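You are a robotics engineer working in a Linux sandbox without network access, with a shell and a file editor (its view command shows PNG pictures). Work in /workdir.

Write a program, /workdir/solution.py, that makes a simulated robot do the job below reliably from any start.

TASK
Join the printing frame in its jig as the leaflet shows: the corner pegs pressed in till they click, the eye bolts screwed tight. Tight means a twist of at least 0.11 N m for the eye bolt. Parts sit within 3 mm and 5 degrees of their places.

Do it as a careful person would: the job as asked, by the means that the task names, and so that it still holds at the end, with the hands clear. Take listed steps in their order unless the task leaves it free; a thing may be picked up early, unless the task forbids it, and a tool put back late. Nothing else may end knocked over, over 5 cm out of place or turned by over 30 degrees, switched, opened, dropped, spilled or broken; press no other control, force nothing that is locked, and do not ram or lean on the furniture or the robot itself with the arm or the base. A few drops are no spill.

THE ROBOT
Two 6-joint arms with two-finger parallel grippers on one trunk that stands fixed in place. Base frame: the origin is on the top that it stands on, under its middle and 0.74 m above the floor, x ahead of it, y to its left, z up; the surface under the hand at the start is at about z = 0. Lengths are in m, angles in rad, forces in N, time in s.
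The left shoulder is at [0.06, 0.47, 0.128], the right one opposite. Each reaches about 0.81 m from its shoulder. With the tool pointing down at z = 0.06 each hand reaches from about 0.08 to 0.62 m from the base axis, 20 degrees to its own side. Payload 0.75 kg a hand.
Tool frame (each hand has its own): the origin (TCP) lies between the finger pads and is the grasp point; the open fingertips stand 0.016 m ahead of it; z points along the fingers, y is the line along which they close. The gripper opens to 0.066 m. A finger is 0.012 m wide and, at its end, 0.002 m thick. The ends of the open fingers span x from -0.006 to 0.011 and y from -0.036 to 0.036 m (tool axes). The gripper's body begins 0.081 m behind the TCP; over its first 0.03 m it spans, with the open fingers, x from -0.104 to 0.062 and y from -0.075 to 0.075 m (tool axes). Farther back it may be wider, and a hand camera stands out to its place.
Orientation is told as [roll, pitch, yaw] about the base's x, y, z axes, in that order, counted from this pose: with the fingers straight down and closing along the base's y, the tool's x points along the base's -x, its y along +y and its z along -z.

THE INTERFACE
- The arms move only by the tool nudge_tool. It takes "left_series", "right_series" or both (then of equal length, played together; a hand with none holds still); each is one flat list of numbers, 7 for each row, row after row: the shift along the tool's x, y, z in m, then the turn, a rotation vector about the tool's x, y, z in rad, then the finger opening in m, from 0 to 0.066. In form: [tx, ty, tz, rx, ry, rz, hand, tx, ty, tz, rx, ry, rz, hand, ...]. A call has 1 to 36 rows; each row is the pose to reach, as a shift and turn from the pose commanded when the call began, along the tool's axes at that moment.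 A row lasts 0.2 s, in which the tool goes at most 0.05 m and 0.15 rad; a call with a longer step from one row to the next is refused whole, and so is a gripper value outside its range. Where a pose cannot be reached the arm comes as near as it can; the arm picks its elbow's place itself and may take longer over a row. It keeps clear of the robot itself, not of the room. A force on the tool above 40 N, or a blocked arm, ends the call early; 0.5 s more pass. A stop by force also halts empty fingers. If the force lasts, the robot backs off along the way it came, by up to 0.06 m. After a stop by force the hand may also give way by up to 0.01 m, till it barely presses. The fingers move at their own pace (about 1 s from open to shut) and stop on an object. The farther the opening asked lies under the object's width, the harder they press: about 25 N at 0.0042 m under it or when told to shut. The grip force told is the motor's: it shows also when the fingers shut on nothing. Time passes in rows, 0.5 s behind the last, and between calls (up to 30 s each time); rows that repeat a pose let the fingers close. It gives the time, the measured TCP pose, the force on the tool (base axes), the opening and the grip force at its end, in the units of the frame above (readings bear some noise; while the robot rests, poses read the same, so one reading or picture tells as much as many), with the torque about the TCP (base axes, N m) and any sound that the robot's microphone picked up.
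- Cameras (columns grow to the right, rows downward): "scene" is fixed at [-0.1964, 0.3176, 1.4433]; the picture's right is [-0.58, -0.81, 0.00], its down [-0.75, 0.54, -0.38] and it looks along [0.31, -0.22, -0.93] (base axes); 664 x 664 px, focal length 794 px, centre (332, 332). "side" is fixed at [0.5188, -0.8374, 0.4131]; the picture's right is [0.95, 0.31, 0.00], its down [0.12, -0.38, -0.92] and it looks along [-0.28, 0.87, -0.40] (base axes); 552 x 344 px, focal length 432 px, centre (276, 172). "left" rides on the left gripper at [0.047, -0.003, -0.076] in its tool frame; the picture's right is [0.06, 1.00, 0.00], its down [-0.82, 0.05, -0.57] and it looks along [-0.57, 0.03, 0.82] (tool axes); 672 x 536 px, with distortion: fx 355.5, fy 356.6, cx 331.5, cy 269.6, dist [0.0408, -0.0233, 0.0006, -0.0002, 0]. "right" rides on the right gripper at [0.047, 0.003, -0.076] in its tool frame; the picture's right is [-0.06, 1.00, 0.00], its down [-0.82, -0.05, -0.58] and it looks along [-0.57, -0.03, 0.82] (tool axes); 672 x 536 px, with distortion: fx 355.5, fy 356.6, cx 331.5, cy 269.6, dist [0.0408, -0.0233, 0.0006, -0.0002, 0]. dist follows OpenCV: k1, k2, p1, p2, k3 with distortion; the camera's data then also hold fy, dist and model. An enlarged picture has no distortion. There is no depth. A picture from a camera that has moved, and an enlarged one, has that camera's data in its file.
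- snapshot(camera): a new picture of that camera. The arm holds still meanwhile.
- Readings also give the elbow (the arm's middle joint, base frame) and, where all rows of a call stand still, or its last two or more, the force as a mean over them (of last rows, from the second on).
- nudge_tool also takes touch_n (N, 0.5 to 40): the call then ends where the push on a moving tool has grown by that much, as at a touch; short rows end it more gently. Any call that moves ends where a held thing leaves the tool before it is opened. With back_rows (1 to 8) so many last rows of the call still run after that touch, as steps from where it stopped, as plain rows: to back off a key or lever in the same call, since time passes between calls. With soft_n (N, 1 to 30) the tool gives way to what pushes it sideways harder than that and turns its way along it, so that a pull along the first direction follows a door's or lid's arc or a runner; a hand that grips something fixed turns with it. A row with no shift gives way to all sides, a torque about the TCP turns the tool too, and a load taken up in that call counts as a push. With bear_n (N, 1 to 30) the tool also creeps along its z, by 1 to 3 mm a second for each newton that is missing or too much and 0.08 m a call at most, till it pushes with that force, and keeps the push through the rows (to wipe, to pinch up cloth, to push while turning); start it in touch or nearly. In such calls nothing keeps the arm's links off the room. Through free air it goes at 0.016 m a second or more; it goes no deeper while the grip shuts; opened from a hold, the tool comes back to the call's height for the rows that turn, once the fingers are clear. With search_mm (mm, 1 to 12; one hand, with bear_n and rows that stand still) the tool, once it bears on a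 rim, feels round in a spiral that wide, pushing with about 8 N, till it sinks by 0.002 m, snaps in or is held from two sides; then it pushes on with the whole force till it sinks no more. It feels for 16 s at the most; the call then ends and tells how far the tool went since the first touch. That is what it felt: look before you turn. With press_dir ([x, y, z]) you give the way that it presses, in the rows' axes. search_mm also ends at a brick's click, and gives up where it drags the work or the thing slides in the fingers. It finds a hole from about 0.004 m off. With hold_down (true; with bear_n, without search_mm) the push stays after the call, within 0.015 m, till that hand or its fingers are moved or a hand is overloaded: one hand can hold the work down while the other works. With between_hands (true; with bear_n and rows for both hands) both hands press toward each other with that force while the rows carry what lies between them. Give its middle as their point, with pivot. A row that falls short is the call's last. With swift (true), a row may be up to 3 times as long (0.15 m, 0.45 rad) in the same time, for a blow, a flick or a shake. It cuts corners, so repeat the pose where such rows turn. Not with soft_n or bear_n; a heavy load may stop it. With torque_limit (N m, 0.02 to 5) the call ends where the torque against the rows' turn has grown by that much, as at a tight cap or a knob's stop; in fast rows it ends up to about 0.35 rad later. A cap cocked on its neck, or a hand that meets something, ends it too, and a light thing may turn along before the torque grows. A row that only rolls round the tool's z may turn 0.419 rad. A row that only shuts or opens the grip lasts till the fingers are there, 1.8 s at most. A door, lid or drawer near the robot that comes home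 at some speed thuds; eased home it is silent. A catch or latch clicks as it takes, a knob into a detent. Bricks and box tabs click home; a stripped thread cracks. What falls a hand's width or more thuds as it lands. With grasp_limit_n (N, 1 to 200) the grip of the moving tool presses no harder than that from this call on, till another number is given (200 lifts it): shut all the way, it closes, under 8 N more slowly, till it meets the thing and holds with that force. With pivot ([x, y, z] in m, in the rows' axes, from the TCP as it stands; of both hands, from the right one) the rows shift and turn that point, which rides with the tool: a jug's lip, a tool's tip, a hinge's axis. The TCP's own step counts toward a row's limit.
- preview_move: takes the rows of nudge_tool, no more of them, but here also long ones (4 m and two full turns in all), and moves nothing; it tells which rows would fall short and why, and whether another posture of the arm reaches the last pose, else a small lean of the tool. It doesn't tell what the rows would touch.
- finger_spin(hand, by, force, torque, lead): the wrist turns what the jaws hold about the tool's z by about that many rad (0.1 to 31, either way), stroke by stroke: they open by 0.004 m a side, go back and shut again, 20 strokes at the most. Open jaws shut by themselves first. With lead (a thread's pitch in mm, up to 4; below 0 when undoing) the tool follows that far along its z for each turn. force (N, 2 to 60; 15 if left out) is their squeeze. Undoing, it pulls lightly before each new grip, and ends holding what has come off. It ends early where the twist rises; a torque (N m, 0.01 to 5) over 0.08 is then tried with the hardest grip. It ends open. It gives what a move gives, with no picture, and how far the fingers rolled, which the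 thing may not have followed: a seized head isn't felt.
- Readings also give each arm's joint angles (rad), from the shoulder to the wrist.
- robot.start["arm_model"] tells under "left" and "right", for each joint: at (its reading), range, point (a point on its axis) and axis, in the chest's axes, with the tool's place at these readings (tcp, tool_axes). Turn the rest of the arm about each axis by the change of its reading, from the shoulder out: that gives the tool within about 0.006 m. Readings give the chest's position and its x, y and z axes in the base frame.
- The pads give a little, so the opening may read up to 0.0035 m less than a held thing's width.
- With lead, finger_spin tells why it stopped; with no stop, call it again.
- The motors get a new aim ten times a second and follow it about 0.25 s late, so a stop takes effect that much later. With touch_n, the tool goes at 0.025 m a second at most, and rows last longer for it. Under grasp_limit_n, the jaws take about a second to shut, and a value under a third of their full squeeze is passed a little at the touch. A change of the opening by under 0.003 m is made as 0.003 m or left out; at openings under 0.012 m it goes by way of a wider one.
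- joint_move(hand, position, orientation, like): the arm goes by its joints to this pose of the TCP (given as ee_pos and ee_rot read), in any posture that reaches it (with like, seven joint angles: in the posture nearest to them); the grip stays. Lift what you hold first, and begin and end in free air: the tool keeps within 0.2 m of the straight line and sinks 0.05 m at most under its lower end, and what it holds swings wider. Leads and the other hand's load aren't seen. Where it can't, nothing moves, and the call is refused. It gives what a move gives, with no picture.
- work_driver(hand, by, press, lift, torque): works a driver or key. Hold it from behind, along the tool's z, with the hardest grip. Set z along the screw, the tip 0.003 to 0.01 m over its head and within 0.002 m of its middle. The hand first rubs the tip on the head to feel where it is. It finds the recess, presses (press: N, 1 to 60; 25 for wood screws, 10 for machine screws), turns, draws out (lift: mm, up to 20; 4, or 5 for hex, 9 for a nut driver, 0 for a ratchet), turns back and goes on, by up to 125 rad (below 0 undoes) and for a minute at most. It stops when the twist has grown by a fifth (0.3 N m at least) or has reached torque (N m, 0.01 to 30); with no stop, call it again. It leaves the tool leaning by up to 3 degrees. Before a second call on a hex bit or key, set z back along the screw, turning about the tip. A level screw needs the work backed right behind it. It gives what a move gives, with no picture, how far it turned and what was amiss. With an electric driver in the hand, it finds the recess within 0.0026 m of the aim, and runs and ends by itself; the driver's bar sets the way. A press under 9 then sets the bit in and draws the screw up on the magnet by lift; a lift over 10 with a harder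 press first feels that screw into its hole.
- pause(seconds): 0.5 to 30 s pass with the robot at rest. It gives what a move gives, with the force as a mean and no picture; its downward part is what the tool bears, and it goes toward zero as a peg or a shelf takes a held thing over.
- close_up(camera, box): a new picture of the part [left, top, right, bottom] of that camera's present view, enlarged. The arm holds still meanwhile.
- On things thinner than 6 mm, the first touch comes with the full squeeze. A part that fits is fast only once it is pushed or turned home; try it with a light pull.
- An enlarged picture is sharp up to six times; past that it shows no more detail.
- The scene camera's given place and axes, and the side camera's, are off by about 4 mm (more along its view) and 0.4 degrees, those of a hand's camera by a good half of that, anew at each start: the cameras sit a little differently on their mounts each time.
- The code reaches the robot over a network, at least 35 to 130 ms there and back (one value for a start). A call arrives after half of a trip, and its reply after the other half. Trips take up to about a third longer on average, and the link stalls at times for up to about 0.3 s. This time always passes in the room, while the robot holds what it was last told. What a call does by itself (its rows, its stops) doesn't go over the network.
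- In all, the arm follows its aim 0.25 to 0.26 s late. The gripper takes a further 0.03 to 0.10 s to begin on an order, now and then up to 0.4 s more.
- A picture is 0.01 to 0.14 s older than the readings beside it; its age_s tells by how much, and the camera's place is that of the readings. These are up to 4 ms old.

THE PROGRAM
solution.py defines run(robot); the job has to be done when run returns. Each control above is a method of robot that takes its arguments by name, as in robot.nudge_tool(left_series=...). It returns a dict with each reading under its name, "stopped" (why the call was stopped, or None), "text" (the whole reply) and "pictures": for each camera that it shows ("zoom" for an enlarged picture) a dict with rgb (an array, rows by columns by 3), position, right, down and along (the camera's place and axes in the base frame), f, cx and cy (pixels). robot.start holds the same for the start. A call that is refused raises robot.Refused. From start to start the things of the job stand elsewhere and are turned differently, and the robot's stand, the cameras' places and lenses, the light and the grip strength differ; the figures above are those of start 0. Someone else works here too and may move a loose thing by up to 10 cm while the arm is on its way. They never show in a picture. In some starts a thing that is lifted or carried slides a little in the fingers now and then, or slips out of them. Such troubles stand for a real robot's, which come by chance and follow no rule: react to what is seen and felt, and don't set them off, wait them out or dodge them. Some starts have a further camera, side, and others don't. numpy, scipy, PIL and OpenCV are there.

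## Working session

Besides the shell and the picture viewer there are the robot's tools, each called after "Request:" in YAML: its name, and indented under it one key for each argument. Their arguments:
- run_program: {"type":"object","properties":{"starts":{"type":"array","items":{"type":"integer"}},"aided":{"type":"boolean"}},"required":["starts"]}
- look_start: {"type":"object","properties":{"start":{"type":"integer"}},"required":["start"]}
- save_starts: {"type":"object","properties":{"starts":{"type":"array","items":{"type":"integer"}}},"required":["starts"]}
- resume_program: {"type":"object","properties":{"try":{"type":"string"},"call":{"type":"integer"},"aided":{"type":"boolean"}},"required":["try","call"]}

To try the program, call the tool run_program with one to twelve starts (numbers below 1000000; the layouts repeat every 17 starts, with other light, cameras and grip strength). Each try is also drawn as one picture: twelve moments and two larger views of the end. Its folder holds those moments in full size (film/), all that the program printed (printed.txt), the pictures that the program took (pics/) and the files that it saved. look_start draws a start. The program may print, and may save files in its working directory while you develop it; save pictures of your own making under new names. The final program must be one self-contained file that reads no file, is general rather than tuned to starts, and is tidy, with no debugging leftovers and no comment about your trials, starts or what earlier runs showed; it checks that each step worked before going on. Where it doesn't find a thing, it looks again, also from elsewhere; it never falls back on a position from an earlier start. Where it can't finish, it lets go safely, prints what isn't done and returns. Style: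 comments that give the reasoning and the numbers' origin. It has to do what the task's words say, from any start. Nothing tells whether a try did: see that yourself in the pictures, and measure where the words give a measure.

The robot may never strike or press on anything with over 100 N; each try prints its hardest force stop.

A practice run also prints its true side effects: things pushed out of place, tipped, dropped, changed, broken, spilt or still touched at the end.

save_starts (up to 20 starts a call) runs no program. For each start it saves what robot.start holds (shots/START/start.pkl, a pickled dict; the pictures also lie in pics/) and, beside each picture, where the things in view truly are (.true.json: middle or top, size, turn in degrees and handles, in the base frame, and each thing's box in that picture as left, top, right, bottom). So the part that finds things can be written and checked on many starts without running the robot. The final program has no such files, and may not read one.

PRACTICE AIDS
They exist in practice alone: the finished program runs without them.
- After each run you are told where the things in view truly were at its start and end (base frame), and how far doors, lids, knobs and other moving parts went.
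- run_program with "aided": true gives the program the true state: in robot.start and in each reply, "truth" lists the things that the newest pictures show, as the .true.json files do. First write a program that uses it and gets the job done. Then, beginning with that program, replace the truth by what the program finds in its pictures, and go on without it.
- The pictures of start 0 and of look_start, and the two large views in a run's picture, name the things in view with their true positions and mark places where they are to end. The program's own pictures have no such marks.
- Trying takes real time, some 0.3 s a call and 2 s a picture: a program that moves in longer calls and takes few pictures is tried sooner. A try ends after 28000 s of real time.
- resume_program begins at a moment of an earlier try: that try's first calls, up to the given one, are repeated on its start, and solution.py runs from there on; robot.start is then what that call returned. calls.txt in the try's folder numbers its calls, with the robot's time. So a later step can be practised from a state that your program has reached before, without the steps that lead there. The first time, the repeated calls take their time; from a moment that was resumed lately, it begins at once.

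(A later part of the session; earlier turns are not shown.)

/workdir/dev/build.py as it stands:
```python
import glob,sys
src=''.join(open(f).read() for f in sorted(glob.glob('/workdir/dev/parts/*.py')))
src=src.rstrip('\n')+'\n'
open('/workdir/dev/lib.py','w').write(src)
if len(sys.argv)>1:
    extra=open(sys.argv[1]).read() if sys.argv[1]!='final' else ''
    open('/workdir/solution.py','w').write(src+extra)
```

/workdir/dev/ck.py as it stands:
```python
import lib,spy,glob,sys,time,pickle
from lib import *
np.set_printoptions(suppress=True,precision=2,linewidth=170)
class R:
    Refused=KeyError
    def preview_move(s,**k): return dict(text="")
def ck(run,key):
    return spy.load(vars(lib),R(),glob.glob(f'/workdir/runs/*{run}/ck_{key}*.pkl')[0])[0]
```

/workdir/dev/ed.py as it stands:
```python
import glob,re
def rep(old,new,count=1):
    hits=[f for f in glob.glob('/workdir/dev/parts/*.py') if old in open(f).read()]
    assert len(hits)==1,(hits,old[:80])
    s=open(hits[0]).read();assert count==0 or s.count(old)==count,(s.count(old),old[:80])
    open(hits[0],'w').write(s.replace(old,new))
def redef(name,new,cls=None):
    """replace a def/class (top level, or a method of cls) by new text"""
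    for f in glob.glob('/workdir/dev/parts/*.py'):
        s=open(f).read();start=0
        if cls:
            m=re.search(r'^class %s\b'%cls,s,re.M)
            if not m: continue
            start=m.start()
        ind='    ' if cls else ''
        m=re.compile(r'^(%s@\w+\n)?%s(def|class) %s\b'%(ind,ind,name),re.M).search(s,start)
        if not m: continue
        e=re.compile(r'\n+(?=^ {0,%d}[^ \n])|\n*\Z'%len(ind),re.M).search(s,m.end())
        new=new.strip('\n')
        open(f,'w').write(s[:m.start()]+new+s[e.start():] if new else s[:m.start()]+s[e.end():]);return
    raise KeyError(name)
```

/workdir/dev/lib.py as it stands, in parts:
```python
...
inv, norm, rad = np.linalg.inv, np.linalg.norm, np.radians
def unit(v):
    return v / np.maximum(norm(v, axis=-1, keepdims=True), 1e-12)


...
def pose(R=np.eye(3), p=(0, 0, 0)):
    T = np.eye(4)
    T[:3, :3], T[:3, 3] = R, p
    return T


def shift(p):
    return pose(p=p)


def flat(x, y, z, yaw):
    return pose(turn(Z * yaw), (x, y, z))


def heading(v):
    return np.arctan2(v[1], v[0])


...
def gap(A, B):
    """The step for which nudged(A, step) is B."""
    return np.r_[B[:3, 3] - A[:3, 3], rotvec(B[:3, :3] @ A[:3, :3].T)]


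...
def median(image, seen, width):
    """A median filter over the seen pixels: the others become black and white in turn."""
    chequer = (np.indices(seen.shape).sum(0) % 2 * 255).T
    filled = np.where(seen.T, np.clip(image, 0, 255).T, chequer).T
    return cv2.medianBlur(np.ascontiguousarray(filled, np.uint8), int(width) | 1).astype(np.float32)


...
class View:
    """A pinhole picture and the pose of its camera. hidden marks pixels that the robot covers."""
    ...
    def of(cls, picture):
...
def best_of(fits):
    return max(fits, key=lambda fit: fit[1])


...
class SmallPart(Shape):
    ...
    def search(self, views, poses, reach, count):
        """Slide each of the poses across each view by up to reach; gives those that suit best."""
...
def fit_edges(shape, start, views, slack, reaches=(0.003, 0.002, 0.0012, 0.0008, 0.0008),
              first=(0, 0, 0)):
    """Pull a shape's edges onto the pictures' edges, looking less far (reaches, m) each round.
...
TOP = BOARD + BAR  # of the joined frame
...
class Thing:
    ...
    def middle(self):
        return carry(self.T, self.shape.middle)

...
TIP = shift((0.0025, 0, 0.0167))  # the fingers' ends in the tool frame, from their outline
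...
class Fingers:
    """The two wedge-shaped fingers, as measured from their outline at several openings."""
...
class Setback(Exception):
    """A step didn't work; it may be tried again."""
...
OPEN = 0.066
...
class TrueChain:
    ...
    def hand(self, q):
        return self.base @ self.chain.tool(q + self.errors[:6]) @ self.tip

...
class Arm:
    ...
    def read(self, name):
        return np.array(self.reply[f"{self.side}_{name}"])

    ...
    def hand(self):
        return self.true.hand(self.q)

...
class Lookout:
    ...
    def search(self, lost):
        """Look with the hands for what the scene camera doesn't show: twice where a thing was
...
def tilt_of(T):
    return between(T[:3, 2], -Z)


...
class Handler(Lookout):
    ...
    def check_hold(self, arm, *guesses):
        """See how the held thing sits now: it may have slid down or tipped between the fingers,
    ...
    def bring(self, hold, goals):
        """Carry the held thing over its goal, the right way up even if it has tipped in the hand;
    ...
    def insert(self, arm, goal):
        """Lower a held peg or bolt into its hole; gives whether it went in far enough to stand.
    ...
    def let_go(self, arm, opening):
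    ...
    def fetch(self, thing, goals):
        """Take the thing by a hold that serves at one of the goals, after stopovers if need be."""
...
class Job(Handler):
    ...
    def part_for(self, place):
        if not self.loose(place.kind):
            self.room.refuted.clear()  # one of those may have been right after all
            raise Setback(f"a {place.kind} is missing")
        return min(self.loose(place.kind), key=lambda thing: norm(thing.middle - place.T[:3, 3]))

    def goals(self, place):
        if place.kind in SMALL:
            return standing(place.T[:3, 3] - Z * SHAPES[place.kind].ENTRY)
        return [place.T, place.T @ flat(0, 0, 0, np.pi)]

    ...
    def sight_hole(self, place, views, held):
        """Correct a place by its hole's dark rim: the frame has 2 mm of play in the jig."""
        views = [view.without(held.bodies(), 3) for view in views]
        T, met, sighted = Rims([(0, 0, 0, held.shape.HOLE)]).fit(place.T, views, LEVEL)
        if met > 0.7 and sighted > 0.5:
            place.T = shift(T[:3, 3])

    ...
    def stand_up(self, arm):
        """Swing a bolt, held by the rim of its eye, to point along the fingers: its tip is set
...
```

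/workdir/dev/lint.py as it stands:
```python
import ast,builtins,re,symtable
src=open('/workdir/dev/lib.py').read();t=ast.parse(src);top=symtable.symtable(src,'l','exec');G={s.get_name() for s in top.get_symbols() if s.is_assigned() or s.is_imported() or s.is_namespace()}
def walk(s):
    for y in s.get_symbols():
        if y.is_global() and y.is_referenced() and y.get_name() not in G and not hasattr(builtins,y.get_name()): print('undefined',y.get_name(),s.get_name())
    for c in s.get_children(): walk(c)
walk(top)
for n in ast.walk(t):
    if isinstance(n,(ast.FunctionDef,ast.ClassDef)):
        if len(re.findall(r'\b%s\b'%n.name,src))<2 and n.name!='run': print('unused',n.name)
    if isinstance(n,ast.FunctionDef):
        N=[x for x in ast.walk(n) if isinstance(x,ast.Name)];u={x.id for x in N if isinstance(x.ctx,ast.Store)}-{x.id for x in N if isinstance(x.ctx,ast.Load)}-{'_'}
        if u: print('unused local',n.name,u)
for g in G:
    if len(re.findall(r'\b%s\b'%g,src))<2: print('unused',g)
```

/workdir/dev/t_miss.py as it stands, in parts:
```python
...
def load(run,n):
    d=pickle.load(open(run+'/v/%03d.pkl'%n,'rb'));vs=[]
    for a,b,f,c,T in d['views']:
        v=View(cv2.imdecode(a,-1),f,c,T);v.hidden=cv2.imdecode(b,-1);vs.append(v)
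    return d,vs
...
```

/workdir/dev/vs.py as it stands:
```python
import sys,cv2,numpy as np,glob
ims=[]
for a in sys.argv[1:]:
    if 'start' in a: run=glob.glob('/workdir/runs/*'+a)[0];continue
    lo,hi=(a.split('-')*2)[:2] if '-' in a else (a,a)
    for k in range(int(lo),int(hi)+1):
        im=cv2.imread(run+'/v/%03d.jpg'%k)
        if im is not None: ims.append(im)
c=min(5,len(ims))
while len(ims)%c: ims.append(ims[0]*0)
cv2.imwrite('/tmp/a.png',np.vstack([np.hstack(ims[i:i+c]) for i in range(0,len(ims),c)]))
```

```bash
cd /workdir/dev; ./py t_miss.py '04[01]' | grep -v ' in$' | cut -c1-150; cat > t_mount2.py <<'E'
from ck import *
import os
A=[]
for run in sorted(glob.glob('/workdir/runs/044*')):
    f=sorted(glob.glob(run+'/ck_*.pkl'),key=os.path.getmtime)[-1]
    job=spy.load(vars(lib),R(),f)[0]
    for a in job.arms:
        v=copy.copy(a.first_view);v.T=a.told_mount
        old=fit_edges(Fingers(OPEN),TIP,[v],[0.003]*3+[0.004]*3,(0.01,0.006,0.003,0.0015,0.001,0.0006))[0]
        new=a.told_mount@inv(a.mount);A.append(gap(old,new)*1e3)
        if a.side=='left': print(run[-3:],A[-1],'trim',(a.trim*1e3).round(1).ravel())
print(np.median(A,0))
for run in sorted(glob.glob('/workdir/runs/041*')):
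    f=sorted(glob.glob(run+'/ck_*.pkl'),key=os.path.getmtime)[-1]
    job=spy.load(vars(lib),R(),f)[0];print(run[-3:],(job.arms[0].trim*1e3).round(1).ravel())
E
./py t_mount2.py
```

```text
111 v44 left 7.5 tipz -0.0 | hole-tip(plane) [-2.2  0.8] hole-tip(fit) [-2.2  0.8] met 1.00 0.60 | handmiss [ 1.2 -0.5] lean [-0.01  0.01]
115 v49 left 7.7 tipz -0.2 | hole-tip(plane) [-0.6  1.9] hole-tip(fit) [-0.8  1.9] met 1.00 0.50 | handmiss [ 0.7 -1.1] lean [0.04 0.  ]
116 v47 left 8.3 tipz -0.3 | hole-tip(plane) [-0.5 -1.5] hole-tip(fit) [-0.8 -1.5] met 1.00 0.45 | handmiss [0.9 1.5] lean [0.01 0.  ]

118 v129 left 7.2 tipz 0.2 | hole-tip(plane) [-2.9 -1.5] hole-tip(fit) [-2.7 -1.5] met 1.00 0.70 | handmiss [1.  0.3] lean [-0.   -0.05]
118 v132 left 7.3 tipz -0.0 | hole-tip(plane) [-2.3  0.7] hole-tip(fit) [-2.3  0.7] met 1.00 0.65 | handmiss [ 0.5 -0.1] lean [-0.01 -0.  ]
123 v55 left 8.4 tipz 0.8 | hole-tip(plane) [-2.6 -0.6] hole-tip(fit) [-1.9 -0.6] met 1.00 0.65 | handmiss [1.3 0.1] lean [ 0.04 -0.01]
123 v57 left 7.3 tipz -0.1 | hole-tip(plane) [-0.7 -0.1] hole-tip(fit) [-0.7 -0.1] met 1.00 0.50 | handmiss [ 0.5 -0.6] lean [ 0.03 -0.01]
123 v59 left 8.0 tipz 0.5 | hole-tip(plane) [-2.7  0.8] hole-tip(fit) [-2.2  0.8] met 1.00 0.65 | handmiss [ 1.8 -1.6] lean [ 0.03 -0.01]
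123 v61 left 8.6 tipz 0.6 | hole-tip(plane) [-2.8 -1.4] hole-tip(fit) [-2.1 -1.4] met 1.00 0.68 | handmiss [ 2.  -0.2] lean [ 0.04 -0.02]
123 v63 left 7.7 tipz 0.4 | hole-tip(plane) [-0.9 -1.9] hole-tip(fit) [-0.5 -1.9] met 1.00 0.53 | handmiss [1.1 0.5] lean [ 0.02 -0.01]

201 [ 0.2   0.18 -0.7  -0.36  0.04  0.4 ] trim [ 0.3 -1.3  1.5 -2.3 -0.3 -0.8  0.6  0.9  1.   0.1  0.6  0.1]
202 [ 0.06  0.01 -0.23 -0.    0.08 -0.05] trim [ 0.9 -1.1  1.9  0.5  0.9 -0.1  1.3  0.8  0.1  0.2  0.6 -0.9]
205 [ 0.03 -0.01 -0.2   0.07 -0.09 -0.2 ] trim [-0.5 -1.2  2.7  0.7 -1.  -2.7  1.   1.1  3.1  0.7  2.6  1.1]
207 [-0.    0.01 -0.03  0.13 -0.01 -0.03] trim [ 0.5 -1.7  2.2  1.7  0.2 -1.   0.6  1.   0.5  0.9  1.2  1. ]
208 [ 0.02  0.01 -0.08  0.06  0.08  0.05] trim [-0.5 -2.5  4.3 -1.   0.3 -1.8  0.2  2.1 -0.2  1.7  0.1  1.6]
209 [ 0.05 -0.01 -0.19 -0.02  0.07 -0.09] trim [ 0.  -1.   1.6 -1.6 -0.7  2.8  1.3  0.6  1.4  1.   0.8  0.8]
211 [ 0.05 -0.01 -0.24  0.05 -0.01 -0.11] trim [-1.  -3.9  2.8 -1.2 -4.1  0.6  0.2  1.4  0.3  0.8 -0.8  1.3]
212 [ 0.02  0.   -0.18  0.11 -0.06 -0.14] trim [ 0.3 -0.7  2.3  1.7  0.6  0.9  1.1  1.2 -0.1  1.3  1.3  2.3]
213 [ 0.02 -0.   -0.05  0.06 -0.06  0.1 ] trim [-0.3 -0.   0.7  0.3  3.6  1.3  0.7  1.2  1.5  2.1  1.3  3.3]
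214 [ 0.12 -0.   -0.41 -0.09 -0.06  0.03] trim [ 0.8 -1.2  1.8  0.1  0.7 -0.5  0.4  0.   2.1  0.3  1.5  0.7]
215 [ 0.06  0.01 -0.18 -0.02  0.01  0.02] trim [-0.1 -0.6 -0.4  1.9  3.2  1.6  0.1  1.1  2.1  2.9  2.5  1.9]
216 [ 0.04 -0.04 -0.18 -0.02  0.06 -0.1 ] trim [-0.3 -1.4  2.5  2.3 -0.1  0.4  0.1  0.9  2.1  0.7  1.2  0.5]
[ 0.04  0.01 -0.17  0.01 -0.01  0.02]
117 [ 0.1 -2.5  2.7  0.9 -1.3  0.3  0.9  1.1  0.7  1.3  0.9 -1.6]
118 [-0.1 -0.6  0.4 -1.2  1.8 -0.8  1.3  0.9  0.9  1.2  1.9  2.8]
119 [ 0.1 -0.4  2.6  2.3  0.2 -1.1  1.4 -0.3  0.3  1.8  1.9  0.5]
120 [-0.7 -1.1  0.9 -0.2  0.6  0.6  0.4  1.6  0.9  1.2  0.4  1.4]
121 [ 0.8 -1.5  2.9 -1.6 -0.6  1.7  1.   0.8  1.5  1.7  1.5  1.3]
122 [ 0.6 -1.2  2.5  1.9 -0.1  0.2  0.9  0.4  1.7  1.   2.4 -0.5]
123 [-0.1 -1.2  1.2 -0.1  1.   0.   0.2  2.5  0.7  1.7  0.1  0.7]
124 [-0.2 -2.2  2.8  2.5  1.2 -1.4  1.1  1.   0.5  2.3  0.9  2.1]
125 [-1.2 -0.8  1.7  1.7  1.7  0.1  0.8  1.6  0.9  0.6  1.3  2. ]
126 [-0.2 -2.5  2.9 -0.8 -2.8 -0.6  0.1  1.5  1.4  1.7  0.3 -0.9]
127 [-0.5 -1.   2.2  0.1  0.8 -0.9  0.9  0.3  0.3  1.   2.   1.8]
128 [-0.5 -0.8  1.3 -0.1  2.9  0.9  0.8  0.9  0.1  1.   1.2  1.3]
```

```bash
cd /workdir/dev; cat > t_miss4.py <<'E'
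from t_miss import *
def one(run):
    L=open(run+'/log.txt').read().split('\n');out=[];bolt=0;st=None
    for i,l in enumerate(L):
        if 'SET_SMALL' in l: bolt='bolt' in l;k=0
        if not bolt: continue
        m=re.search(r'in hand.* v (\d+)',l)
        if m: vn=int(m[1])
        if 'INSERT' in l: st=[];k+=1
        m=re.search(r'step \w z(\S+) \[([^\]]*)\] F \[([^\]]*)\]',l)
        if m and st is not None: st.append((l.rstrip().endswith('*'),float(m[1]),np.array(m[2].split(),float)))
        m=re.search(r'lower left (\S+)',l)
        if m and st:
            d=pickle.load(open(run+'/v/%03d.pkl'%vn,'rb'));ray=unit((d['T'][:3,3]-d['views'][0][4][:3,3])*(1,1,0));B=np.array([ray,np.cross(Z,ray),Z])
            free=[s for s in st if not s[0]];low=[s for s in st if s[0]]
            inn=re.search(r'innov \w+ \[([^\]]*)\]',L[i+1]);inn=B@np.array(inn[1].split(),float)[:3] if inn else np.full(3,np.nan)
            if low: out.append(np.r_[k,float(m[1])<4,B@free[-1][2][:3],B@low[0][2][:3],B@low[-1][2][:3],inn,B[:2]@d['T'][:3,2]*100,tilt_of(d['H'])])
            st=None
    return out
for pre in('04[01]','044'):
    A=np.array(sum(map(one,sorted(glob.glob('/workdir/runs/'+pre+'*'))),[]));A=A[A[:,0]<=3]
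    for ok in(1,0):
        a=A[A[:,1]==ok][:,2:];print(pre,ok,len(a),'\n ',np.nanmean(a,0),'\n ',np.nanstd(a,0))
E
./py t_miss4.py 2>/dev/null
```

```text
04[01] 1 41 
  [-0.15 -0.08 -0.33 -0.09  0.04 -0.01 -0.02  0.07  0.9    nan   nan   nan  1.92  0.01  0.48] 
  [0.3  0.27 0.65 0.46 0.37 0.97 0.41 0.44 0.68  nan  nan  nan 2.85 2.4  0.05]
04[01] 0 9 
  [ 0.1   1.38  2.06  0.22 -0.29  0.41  1.03  0.88  3.42  0.05  0.01  0.1  -2.18 -2.19  0.53] 
  [0.69 4.07 7.81 0.36 0.97 0.86 0.42 3.33 1.45 0.19 0.19 0.12 6.33 9.72 0.05]
044 1 16 
  [ 0.08  0.15  0.12 -0.09  0.07 -0.08 -0.08  0.14  0.77   nan   nan   nan  1.75 -0.1   0.49] 
  [0.28 0.41 0.63 0.45 0.6  0.88 0.46 0.32 0.78  nan  nan  nan 2.74 1.64 0.06]
044 0 35 
  [-0.09 -0.01 -0.1   0.12  0.06  0.45  1.08  0.14  3.17 -0.07  0.13  0.16  0.91 -0.41  0.56] 
  [0.23 0.35 0.6  0.46 0.55 0.57 0.67 0.53 0.94 0.23 0.25 0.31 2.05 1.27 0.07]
```

```bash
cd /workdir/dev; cat > e_tmp.py <<'E'
from ed import *
redef('find_mount','''
    def find_mount(self, view):
        """The camera sits some millimetres off its told place; the open fingers show where, in
        this picture and in the first. Whatever is dark behind them may pose as their outline, so
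        they are sought in a blend that has each pixel from the lighter of the two."""
        blend, *both = views = [copy.copy(view) for view in (view, view, self.first_view)]
        for view in views:
            view.T = self.told_mount
        blend.rgb, fingers, slack = np.maximum(both[0].rgb, both[1].rgb), Fingers(OPEN), [0.004] * 6
        T = best_of(fit_edges(fingers, TIP, [blend], slack, first=step)
                    for step in itertools.product((-0.006, -0.002, 0.002, 0.006), repeat=3))[0]
        T = fit_edges(fingers, T, both, slack, [0.0006] * 3)[0]
        return inv(T) @ self.told_mount
''','Arm')
redef('set_small','''
    def aim_at_hole(self, place, hold):
        """Get the held peg or bolt into its hole, deep enough to stay there by itself.

        A bolt has to be within 0.7 mm of the middle. On the rim its tip skids away from the
        wrist, so it is aimed 0.5 mm short; each miss that is seen moves the aim by 0.4 of itself.
        """
        arm, thing, aside = hold.arm, hold.arm.held, np.zeros(3)
        bolt = thing.kind == "bolt"
        for _ in range(8 if bolt else 3):
            hold, views = self.bring(hold, self.goals(place))
            self.sight_hole(place, views, thing)
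            hole = place.T[:3, 3]
            aim = hole + bolt * (aside + 0.0005 * unit((views[0].eye - hole) * (1, 1, 0)))
            try:
                if self.insert(arm, pose(hold.goal[:3, :3], aim - Z * thing.shape.ENTRY)):
                    break
            except Setback:  # it may be caught in the hole, so it isn't pulled: a look will tell
                break
            aside = np.clip(aside + (hole - thing.T[:3, 3]) * (0.4, 0.4, 0), -0.0018, 0.0018)
        else:
            raise Setback(f"the {place.name} won't go into its hole")
        self.let_go(arm, hold.release)

    def set_small(self, place):
        """Stand a peg or a bolt in its hole, unless one is found standing there."""
        holes = np.array(self.room.holes())[:, :3]
        place.T = shift(holes[norm(holes - place.T[:3, 3], axis=1).argmin()])
        thing = self.part_for(place)
        if thing.T[2, 2] < 0.97 or norm(thing.T[:2, 3] - place.T[:2, 3]) > 0.004:
            hold = self.fetch(thing, self.goals(place))
            if thing.kind == "bolt":
                self.check_hold(hold.arm)
                self.stand_up(hold.arm)
            self.aim_at_hole(place, hold)
        height = np.clip(thing.T[2, 3] - TOP, -thing.shape.SHANK, -0.004) + TOP
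        thing.T = flat(*place.T[:2, 3], height, heading(thing.T[:3, 0]))
        place.thing, thing.mounted = thing, True
''','Job')
E
./py e_tmp.py; ./py build.py; ./py lint.py
cat > t_mount3.py <<'E'
from ck import *
import os,json
A=[]
for run in sorted(glob.glob('/workdir/runs/044*'))+['/workdir/runs/041_start117','/workdir/runs/040_start100']:
    f=sorted(glob.glob(run+'/ck_*.pkl'),key=os.path.getmtime)[-1]
    job=spy.load(vars(lib),R(),f)[0]
    for a in job.arms:
        vs=[]
        for f in sorted(glob.glob(f'{run}/pics/0??_{a.side}.json'))[:2]:
            d=json.load(open(f));d['rgb']=cv2.imread(f[:-4]+'png')[...,::-1];vs.append(View.of(d))
        a.first_view=vs[0];v=copy.copy(a.first_view);v.T=a.told_mount
        old=fit_edges(Fingers(OPEN),TIP,[v],[0.003]*3+[0.004]*3,(0.01,0.006,0.003,0.0015,0.001,0.0006))[0]
        new=a.told_mount@inv(a.find_mount(vs[1]));A.append(gap(old,new)*1e3)
        print(run[-3:],A[-1],end=' ')
    print()
print(np.median(A,0))
E
./py t_mount3.py
```

```text
unused run
201 [ 0.18  0.17 -0.63 -0.3  -0.08  0.46] 201 [ 0.13  0.02 -0.39 -0.32  0.01  0.32] 
202 [ 0.14 -0.02 -0.51  0.53  0.04 -0.57] 202 [ 0.09 -0.02 -0.21  0.09 -0.03 -0.17] 
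205 [ 0.08 -0.02 -0.34  0.45 -0.03 -0.52] 205 [ 0.04 -0.06 -0.04  0.2  -0.04 -0.5 ] 
207 [-0.03  0.02  0.06 -0.11  0.06  0.47] 207 [ 0.06  0.01 -0.2   0.46  0.26 -0.42] 
208 [ 0.03  0.03 -0.16 -0.17  0.14  0.51] 208 [ 0.13  0.01 -0.41  0.18 -0.01 -0.2 ] 
209 [ 0.1  -0.03 -0.4   0.19 -0.02 -0.23] 209 [ 0.12 -0.01 -0.37  0.24 -0.   -0.6 ] 
211 [ 0.11 -0.04 -0.43  0.73 -0.04 -0.72] 211 [-0.11  0.03  0.29  0.18  0.14 -0.1 ] 
212 [ 0.05 -0.02 -0.24  0.54 -0.12 -0.77] 212 [ 0.15 -0.02 -0.5  -0.17 -0.   -0.67] 
213 [ 0.02 -0.03 -0.06  0.69 -0.21 -0.77] 213 [ 0.16  0.02 -0.46 -0.14  0.13  0.06] 
214 [ 0.24  0.02 -0.89 -0.77 -0.09  1.11] 214 [ 0.12  0.02 -0.4  -0.38 -0.06  0.39] 
215 [ 0.09 -0.01 -0.28  0.32 -0.12 -0.26] 215 [-0.26  0.    0.78  0.01 -0.02  0.01] 
216 [ 0.05 -0.01 -0.23 -0.52  0.16  0.63] 216 [-0.03  0.01 -0.04  0.24  0.05 -0.34] 
117 [ 0.12  0.02 -0.41  0.32  0.08 -0.12] 117 [ 4.3  -3.31 -9.83  0.61 -0.08  0.47] 
100 [ 0.16  0.   -0.53 -0.4   0.05  0.45] 100 [ 3.19 -2.6  -7.19 -0.19 -0.2   0.85] 
[ 0.1  -0.   -0.38  0.18 -0.01 -0.14]
```

```bash
cd /workdir/dev; ./lg 044_start201 150 | grep -A14 "#1239 TAKE"; ./lg 044_start208 130 | awk '/LAY_BAR/{f=1} /#626/{f=0} f' | grep -v "thing\|grip\|PUT_AS\|CHECKP" | tr '\n' ';' | sed 's/in hand[^;]*v /v/g; s/lower left/L/g' | cut -c1-3500; ./py vs.py 044_start201 106-107 044_start208 8-10
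```

```text
 #1239 TAKE bolt [371.2 569.7 8.4] cpu 240
 examine bolt [ 0.8 0.2 -0. -19.8 7. -3. ] merit 1.05/0.75 nv 2 n 174 v 106
 lower left -0.3
 #1250 grip 0.0 -> 28.0 32.8 moved [-0.2 0.4 -0.5 4.5 -0.1 9.1]
 took left 0.028 tilts 0.02 1.77 to [405.4 50. 28. ]
 in hand [ 0.8 0. 0.4 32.6 387.3 -38. ] merit 0.66 0.89 n 35 v 107
 #1254 STAND_UP 
#1254 SETBACK there is no room to stand a bolt up @ stand_up < set_small < work < run < run < <module> < _run_code < _run_
CHECKPOINT ck_15.8965.pkl [1255]
 #1255 PUT_ASIDE 
 TEXT#1256 stopped (left hand): the held thing left the tool; the commanded pose is now the measured one
 #1257 grip 0.0 -> 0.0 17.9 moved [ 0. -0. -0.1 -0. -0. -0. ]
 #1259 PUT_ASIDE 
 #1260 RECOUNT 
 #1279 SEARCH 
 #42 LAY_BAR dark long bar; #42 TAKE bolt [426.9 66.5 10.4] cpu 27; #42 HOVER ; examine bolt [ 0.4 0.1 -2.3 12.8 19.2 0.3] merit 1.27/1.11 nv 2 askew n 312 v 1; examine bolt [-0. -0. -0.2 47.7 27.8 13.4] merit 1.13/0.99 nv 3 askew n 312 v 2; L 0.5; took left 0.028 tilts 0.06 0.00 to [391.2 87.7 3.3]; #66 LAY_DOWN ; L 0.4; #76 LET_GO ; examine bolt [ 6.5 1.8 2.7 -213.3 734.3 149.2] merit 1.06/1.05 nv 1 askew n 156 v 3; #82 TAKE dark bar [519. 192.8 12. ] cpu 75; examine dark bar [0. 0. 0. 0. 0. 0.] merit 1.64/1.64 nv 3 n 4 v 4; L -0.3; took left 0.03 tilts 0.50 0.50 to [407.2 -95.6 12. ]; v5; #100 SEAT_BAR ; L 6.7; v6; L 2.4; v7; #121 LET_GO ; examine dark bar [ 0.2 -0.9 0. 0. 0. 0.2] merit 1.55/1.55 nv 2 n 2 v 8; #127 LAY_BAR pale long bar; #127 TAKE pale bar [185.2 100.4 12. ] cpu 80; examine pale bar [-0.1 0. -0. 0. -0. -0.1] merit 1.55/1.55 nv 3 n 4 v 9; L 0.1; took left 0.03 tilts 0.25 0.25 to [256.6 -94.8 12. ]; v10; #151 SEAT_BAR ; L 0.9; v11; #163 LET_GO ; examine pale bar [ 1.4 -0.2 -0. -0. 0. 1.5] merit 1.54/1.54 nv 1 n 2 v 12; #169 LAY_BAR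 left short bar; #169 TAKE short bar [ 169. -288.6 12. ] cpu 84; examine short bar [ 0. -0. -0. -0. -0. 0.5] merit 1.66/1.66 nv 3 n 4 v 13; L 0.2; took right 0.03 tilts 0.00 0.00 to [332.5 10.1 12. ]; v14; #188 SEAT_BAR ; L 7.8; v15; L 7.6; v16; L 7.8; v17; L 7.9; v18; L 17.1; v19; L 14.5; v20; L 7.6; v21; L 9.0; v22; L 12.5; v23; L 9.5; v24; L 9.4; v25; L 7.7; v26;#273 SETBACK a short bar won't go into the jig @ seat_bar < lay_bar < work < run < run < <module> < _run_code < _run_mo; v27; #283 LAY_DOWN ; L -0.8; #293 LET_GO ; #298 RECOUNT ; #317 SEARCH ; #317 LAY_BAR left short bar; #317 TAKE short bar [330. -41.4 25.1] cpu 104; examine short bar [-0.1 0.1 -0. 0. 0. 1.8] merit 1.57/1.57 nv 1 n 2 v 28; L 0.3; took right 0.03 tilts 0.02 0.00 to [332.5 10.1 12. ]; v29; #342 SEAT_BAR ; L 12.1; v30; L 12.4; v31; L 12.5; v32; L 10.9; v33; L 19.4; v34; L 19.1; v35; L 14.6; v36; L 8.6; v37; L 16.5; v38; L 12.9; v39; L 12.4; v40; L 13.0; v41;#425 SETBACK a short bar won't go into the jig @ seat_bar < lay_bar < work < run < run < <module> < _run_code < _run_mo; v42; #434 LAY_DOWN ; L 0.6; #443 LET_GO ; #448 RECOUNT ; #467 SEARCH ; #467 LAY_BAR left short bar; #467 TAKE short bar [329.3 -44.8 24. ] cpu 123; examine short bar [-0. 0. -0. 0. 0. 0.2] merit 1.65/1.65 nv 2 n 4 v 43; L 0.5; took right 0.03 tilts 0.00 0.00 to [332.5 10.1 12. ]; v44; #490 SEAT_BAR ; L 10.6; v45; L 8.1; v46; L 8.4; v47; L 8.0; v48; L 8.4; v49; L 8.3; v50; L 8.4; v51; L 8.2; v52; L 16.5; v53; L 13.9; v54; L 11.0; v55; L 8.9; v56;#566 SETBACK a short bar won't go into the jig @ seat_bar < lay_bar < work < run < run < <module> < _run_code < _run_mo; v57; #575 LAY_DOWN ; L 0.3; #584 LET_GO ; #589 RECOUNT ; #608 SEARCH ; #608 LAY_BAR dark long bar; #608 TAKE dark bar [401.4 -96.2 24.9] cpu 159; #608 HOVER ; examine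 dark bar [ 0.3 -0.1 -1.1 -14.3 -8.5 -2.7] merit 1.60/1.60 nv 3 n 240 v 58; examine dark bar [-0. -0. -0. 0. 0. -0.1] merit 1.60/1.60 nv 3 n 4 v 59; L 0.5; took right 0.03 tilts 0.00 0.00 to [407.2 -95.6 12. ]; #650 LAY_BAR dark long bar; #650 TAKE dark bar [398.1 -96.1 24. ] cpu 169; examine dark bar [-0. -0. -0. -0. 0. -0.2] merit 1.61/1.61 nv 3 n 4 v 60; L -0.2; took right 0.03 tilts 0.00 0.00 to [407.2 -95.6 12. ]; v61; #667 SEAT_BAR ; L 2.7; v62; #678 LET_GO ; examine dark bar [ 0.2 -0.2 -0. 0. 0. 0.2] merit 1.57/1.57 nv 2 n 2 v 63; #684 LAY_BAR left short bar; #684 TAKE short bar [330. -41.4 24.9] cpu 172; examine sho
```

View /tmp/a.png

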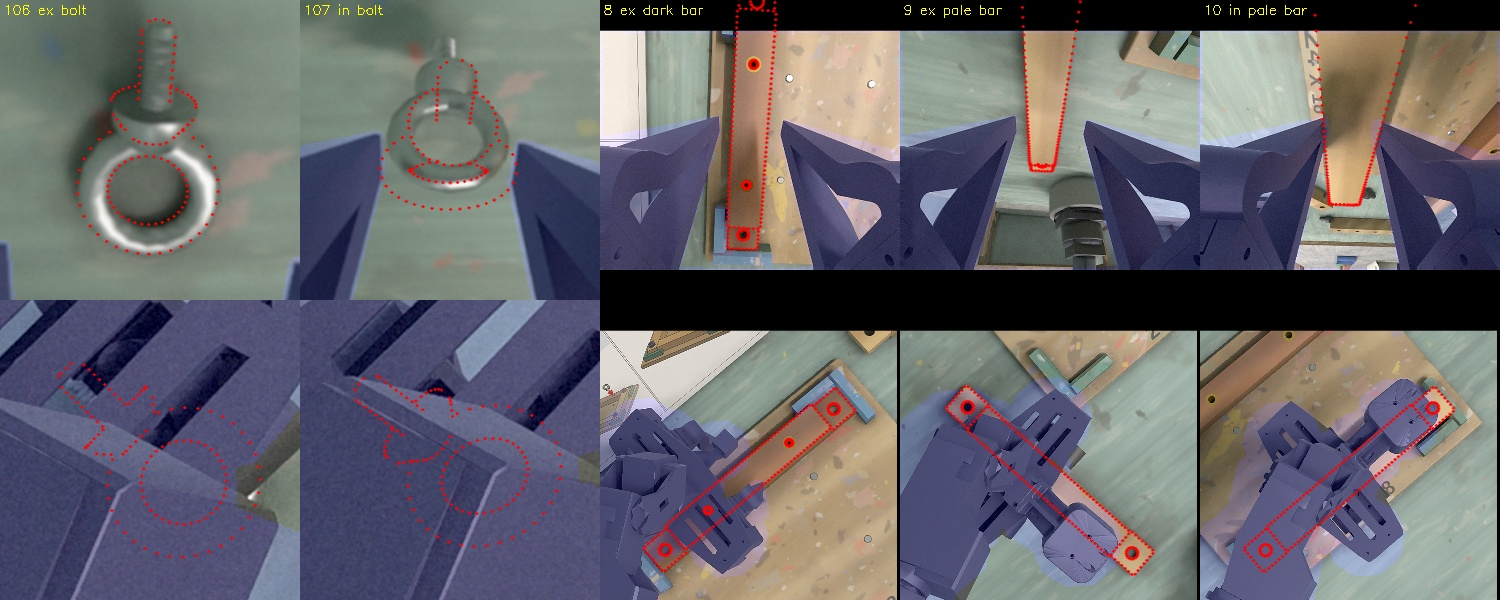

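```bash
cd /workdir/dev; ls; ls parts; wc -l parts/*; diff -r parts data/parts_v10 || diff -r parts ../data/parts_v10
```

```text
__pycache__
build.py
ck.py
ds.py
e2.py
e_tmp.py
ed.py
kin0.py
lg
lib.py
lint.py
ll
lp.py
mkset.py
mont.py
parts
pc.py
pv.py
py
rp.py
sb
spy.py
surv0.py
t_b2.py
t_bar.py
t_bolt.py
t_cache.py
t_clear.py
t_close.py
t_dims.py
t_fall.py
t_false.py
t_find.py
t_fing.py
t_fing2.py
t_glint.py
t_ins.py
t_jig.py
t_jig2.py
t_jig3.py
t_joint.py
t_joint2.py
t_joint3.py
t_joint4.py
t_l2.py
t_lean.py
t_level.py
t_loc.py
t_map.py
t_miss.py
t_miss2.py
t_miss3.py
t_miss4.py
t_mod.py
t_mount.py
t_mount2.py
t_mount3.py
t_peg.py
t_plan.py
t_press.py
t_press2.py
t_screw.py
t_set.py
t_small.py
t_stand.py
t_stiff.py
t_tmp.py
t_v.py
tools.py
vs.py
vt.py
x_bars.py
x_dith.py
x_drop.py
x_id.py
x_job.py
x_self.py
a_head.py
b_geom.py
c_vision.py
d_shapes.py
e_find.py
f_locate.py
g_room.py
h_arm.py
i_look.py
j_plan.py
k_handle.py
l_job.py
    24 parts/a_head.py
   128 parts/b_geom.py
   183 parts/c_vision.py
   623 parts/d_shapes.py
   183 parts/e_find.py
    89 parts/f_locate.py
   229 parts/g_room.py
   350 parts/h_arm.py
   122 parts/i_look.py
   203 parts/j_plan.py
   270 parts/k_handle.py
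   355 parts/l_job.py
  2759 total
diff -r parts/h_arm.py ../data/parts_v10/h_arm.py
115,125c115,123
<         """The camera sits some millimetres off its told place; the open fingers show where, in
<         this picture and in the first. Whatever is dark behind them may pose as their outline, so
<         they are sought in a blend that has each pixel from the lighter of the two."""
<         blend, *both = views = [copy.copy(view) for view in (view, view, self.first_view)]
<         for view in views:
<             view.T = self.told_mount
<         blend.rgb, fingers, slack = np.maximum(both[0].rgb, both[1].rgb), Fingers(OPEN), [0.004] * 6
<         T = best_of(fit_edges(fingers, TIP, [blend], slack, first=step)
<                     for step in itertools.product((-0.006, -0.002, 0.002, 0.006), repeat=3))[0]
<         T = fit_edges(fingers, T, both, slack, [0.0006] * 3)[0]
<         return inv(T) @ self.told_mount
---
>         """The camera sits some millimetres off its told place; the open fingers show where.
>         Whatever is dark behind them may pose as their outline, so each pixel is taken from the
>         lighter of two pictures: this one and the first."""
>         view = copy.copy(view)
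>         view.rgb, view.T = np.maximum(view.rgb, self.first_view.rgb), self.told_mount
>         slack, reaches = [0.004] * 6, (0.003, 0.003, 0.0015, 0.001, 0.0006)
>         fingers = best_of(fit_edges(Fingers(OPEN), TIP, [view], slack, reaches, step)
>                           for step in itertools.product((-0.006, -0.002, 0.002, 0.006), repeat=3))
>         return inv(fingers[0]) @ self.told_mount
diff -r parts/l_job.py ../data/parts_v10/l_job.py
106,107c106,107
<     def aim_at_hole(self, place, hold):
<         """Get the held peg or bolt into its hole, deep enough to stay there by itself.
---
>     def set_small(self, place):
>         """Stand a peg or a bolt in its hole, deep enough to stay there by itself.
109,110c109
<         A bolt has to be within 0.7 mm of the middle. On the rim its tip skids away from the
<         wrist, so it is aimed 0.5 mm short; each miss that is seen moves the aim by 0.4 of itself.
---
>         A bolt has to be within 0.7 mm of the hole's middle; if it misses, it tries round about.
112,130d110
<         arm, thing, aside = hold.arm, hold.arm.held, np.zeros(3)
<         bolt = thing.kind == "bolt"
<         for _ in range(8 if bolt else 3):
<             hold, views = self.bring(hold, self.goals(place))
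<             self.sight_hole(place, views, thing)
<             hole = place.T[:3, 3]
<             aim = hole + bolt * (aside + 0.0005 * unit((views[0].eye - hole) * (1, 1, 0)))
<             try:
<                 if self.insert(arm, pose(hold.goal[:3, :3], aim - Z * thing.shape.ENTRY)):
<                     break
<             except Setback:  # it may be caught in the hole, so it isn't pulled: a look will tell
<                 break
<             aside = np.clip(aside + (hole - thing.T[:3, 3]) * (0.4, 0.4, 0), -0.0018, 0.0018)
<         else:
<             raise Setback(f"the {place.name} won't go into its hole")
<         self.let_go(arm, hold.release)
< 
<     def set_small(self, place):
<         """Stand a peg or a bolt in its hole, unless one is found standing there."""
135a116
>             arm, tries = hold.arm, [np.zeros(3)] * 3
137,139c118,132
<                 self.check_hold(hold.arm)
<                 self.stand_up(hold.arm)
<             self.aim_at_hole(place, hold)
---
>                 self.check_hold(arm)
>                 self.stand_up(arm)
>                 tries += [*circle(5) * 0.0009, *circle(7) * 0.0016]
>             for aside in tries:
>                 hold, views = self.bring(hold, self.goals(place))
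>                 self.sight_hole(place, views, thing)
>                 goal = pose(hold.goal[:3, :3], place.T[:3, 3] - Z * thing.shape.ENTRY + aside)
>                 try:
>                     if self.insert(arm, goal):
>                         break
>                 except Setback:  # it may be caught in the hole, so it isn't pulled: a look will tell
>                     break
>             else:
>                 raise Setback(f"the {place.name} won't go into its hole")
>             self.let_go(arm, hold.release)diff: data/parts_v10: No such file or directory
```

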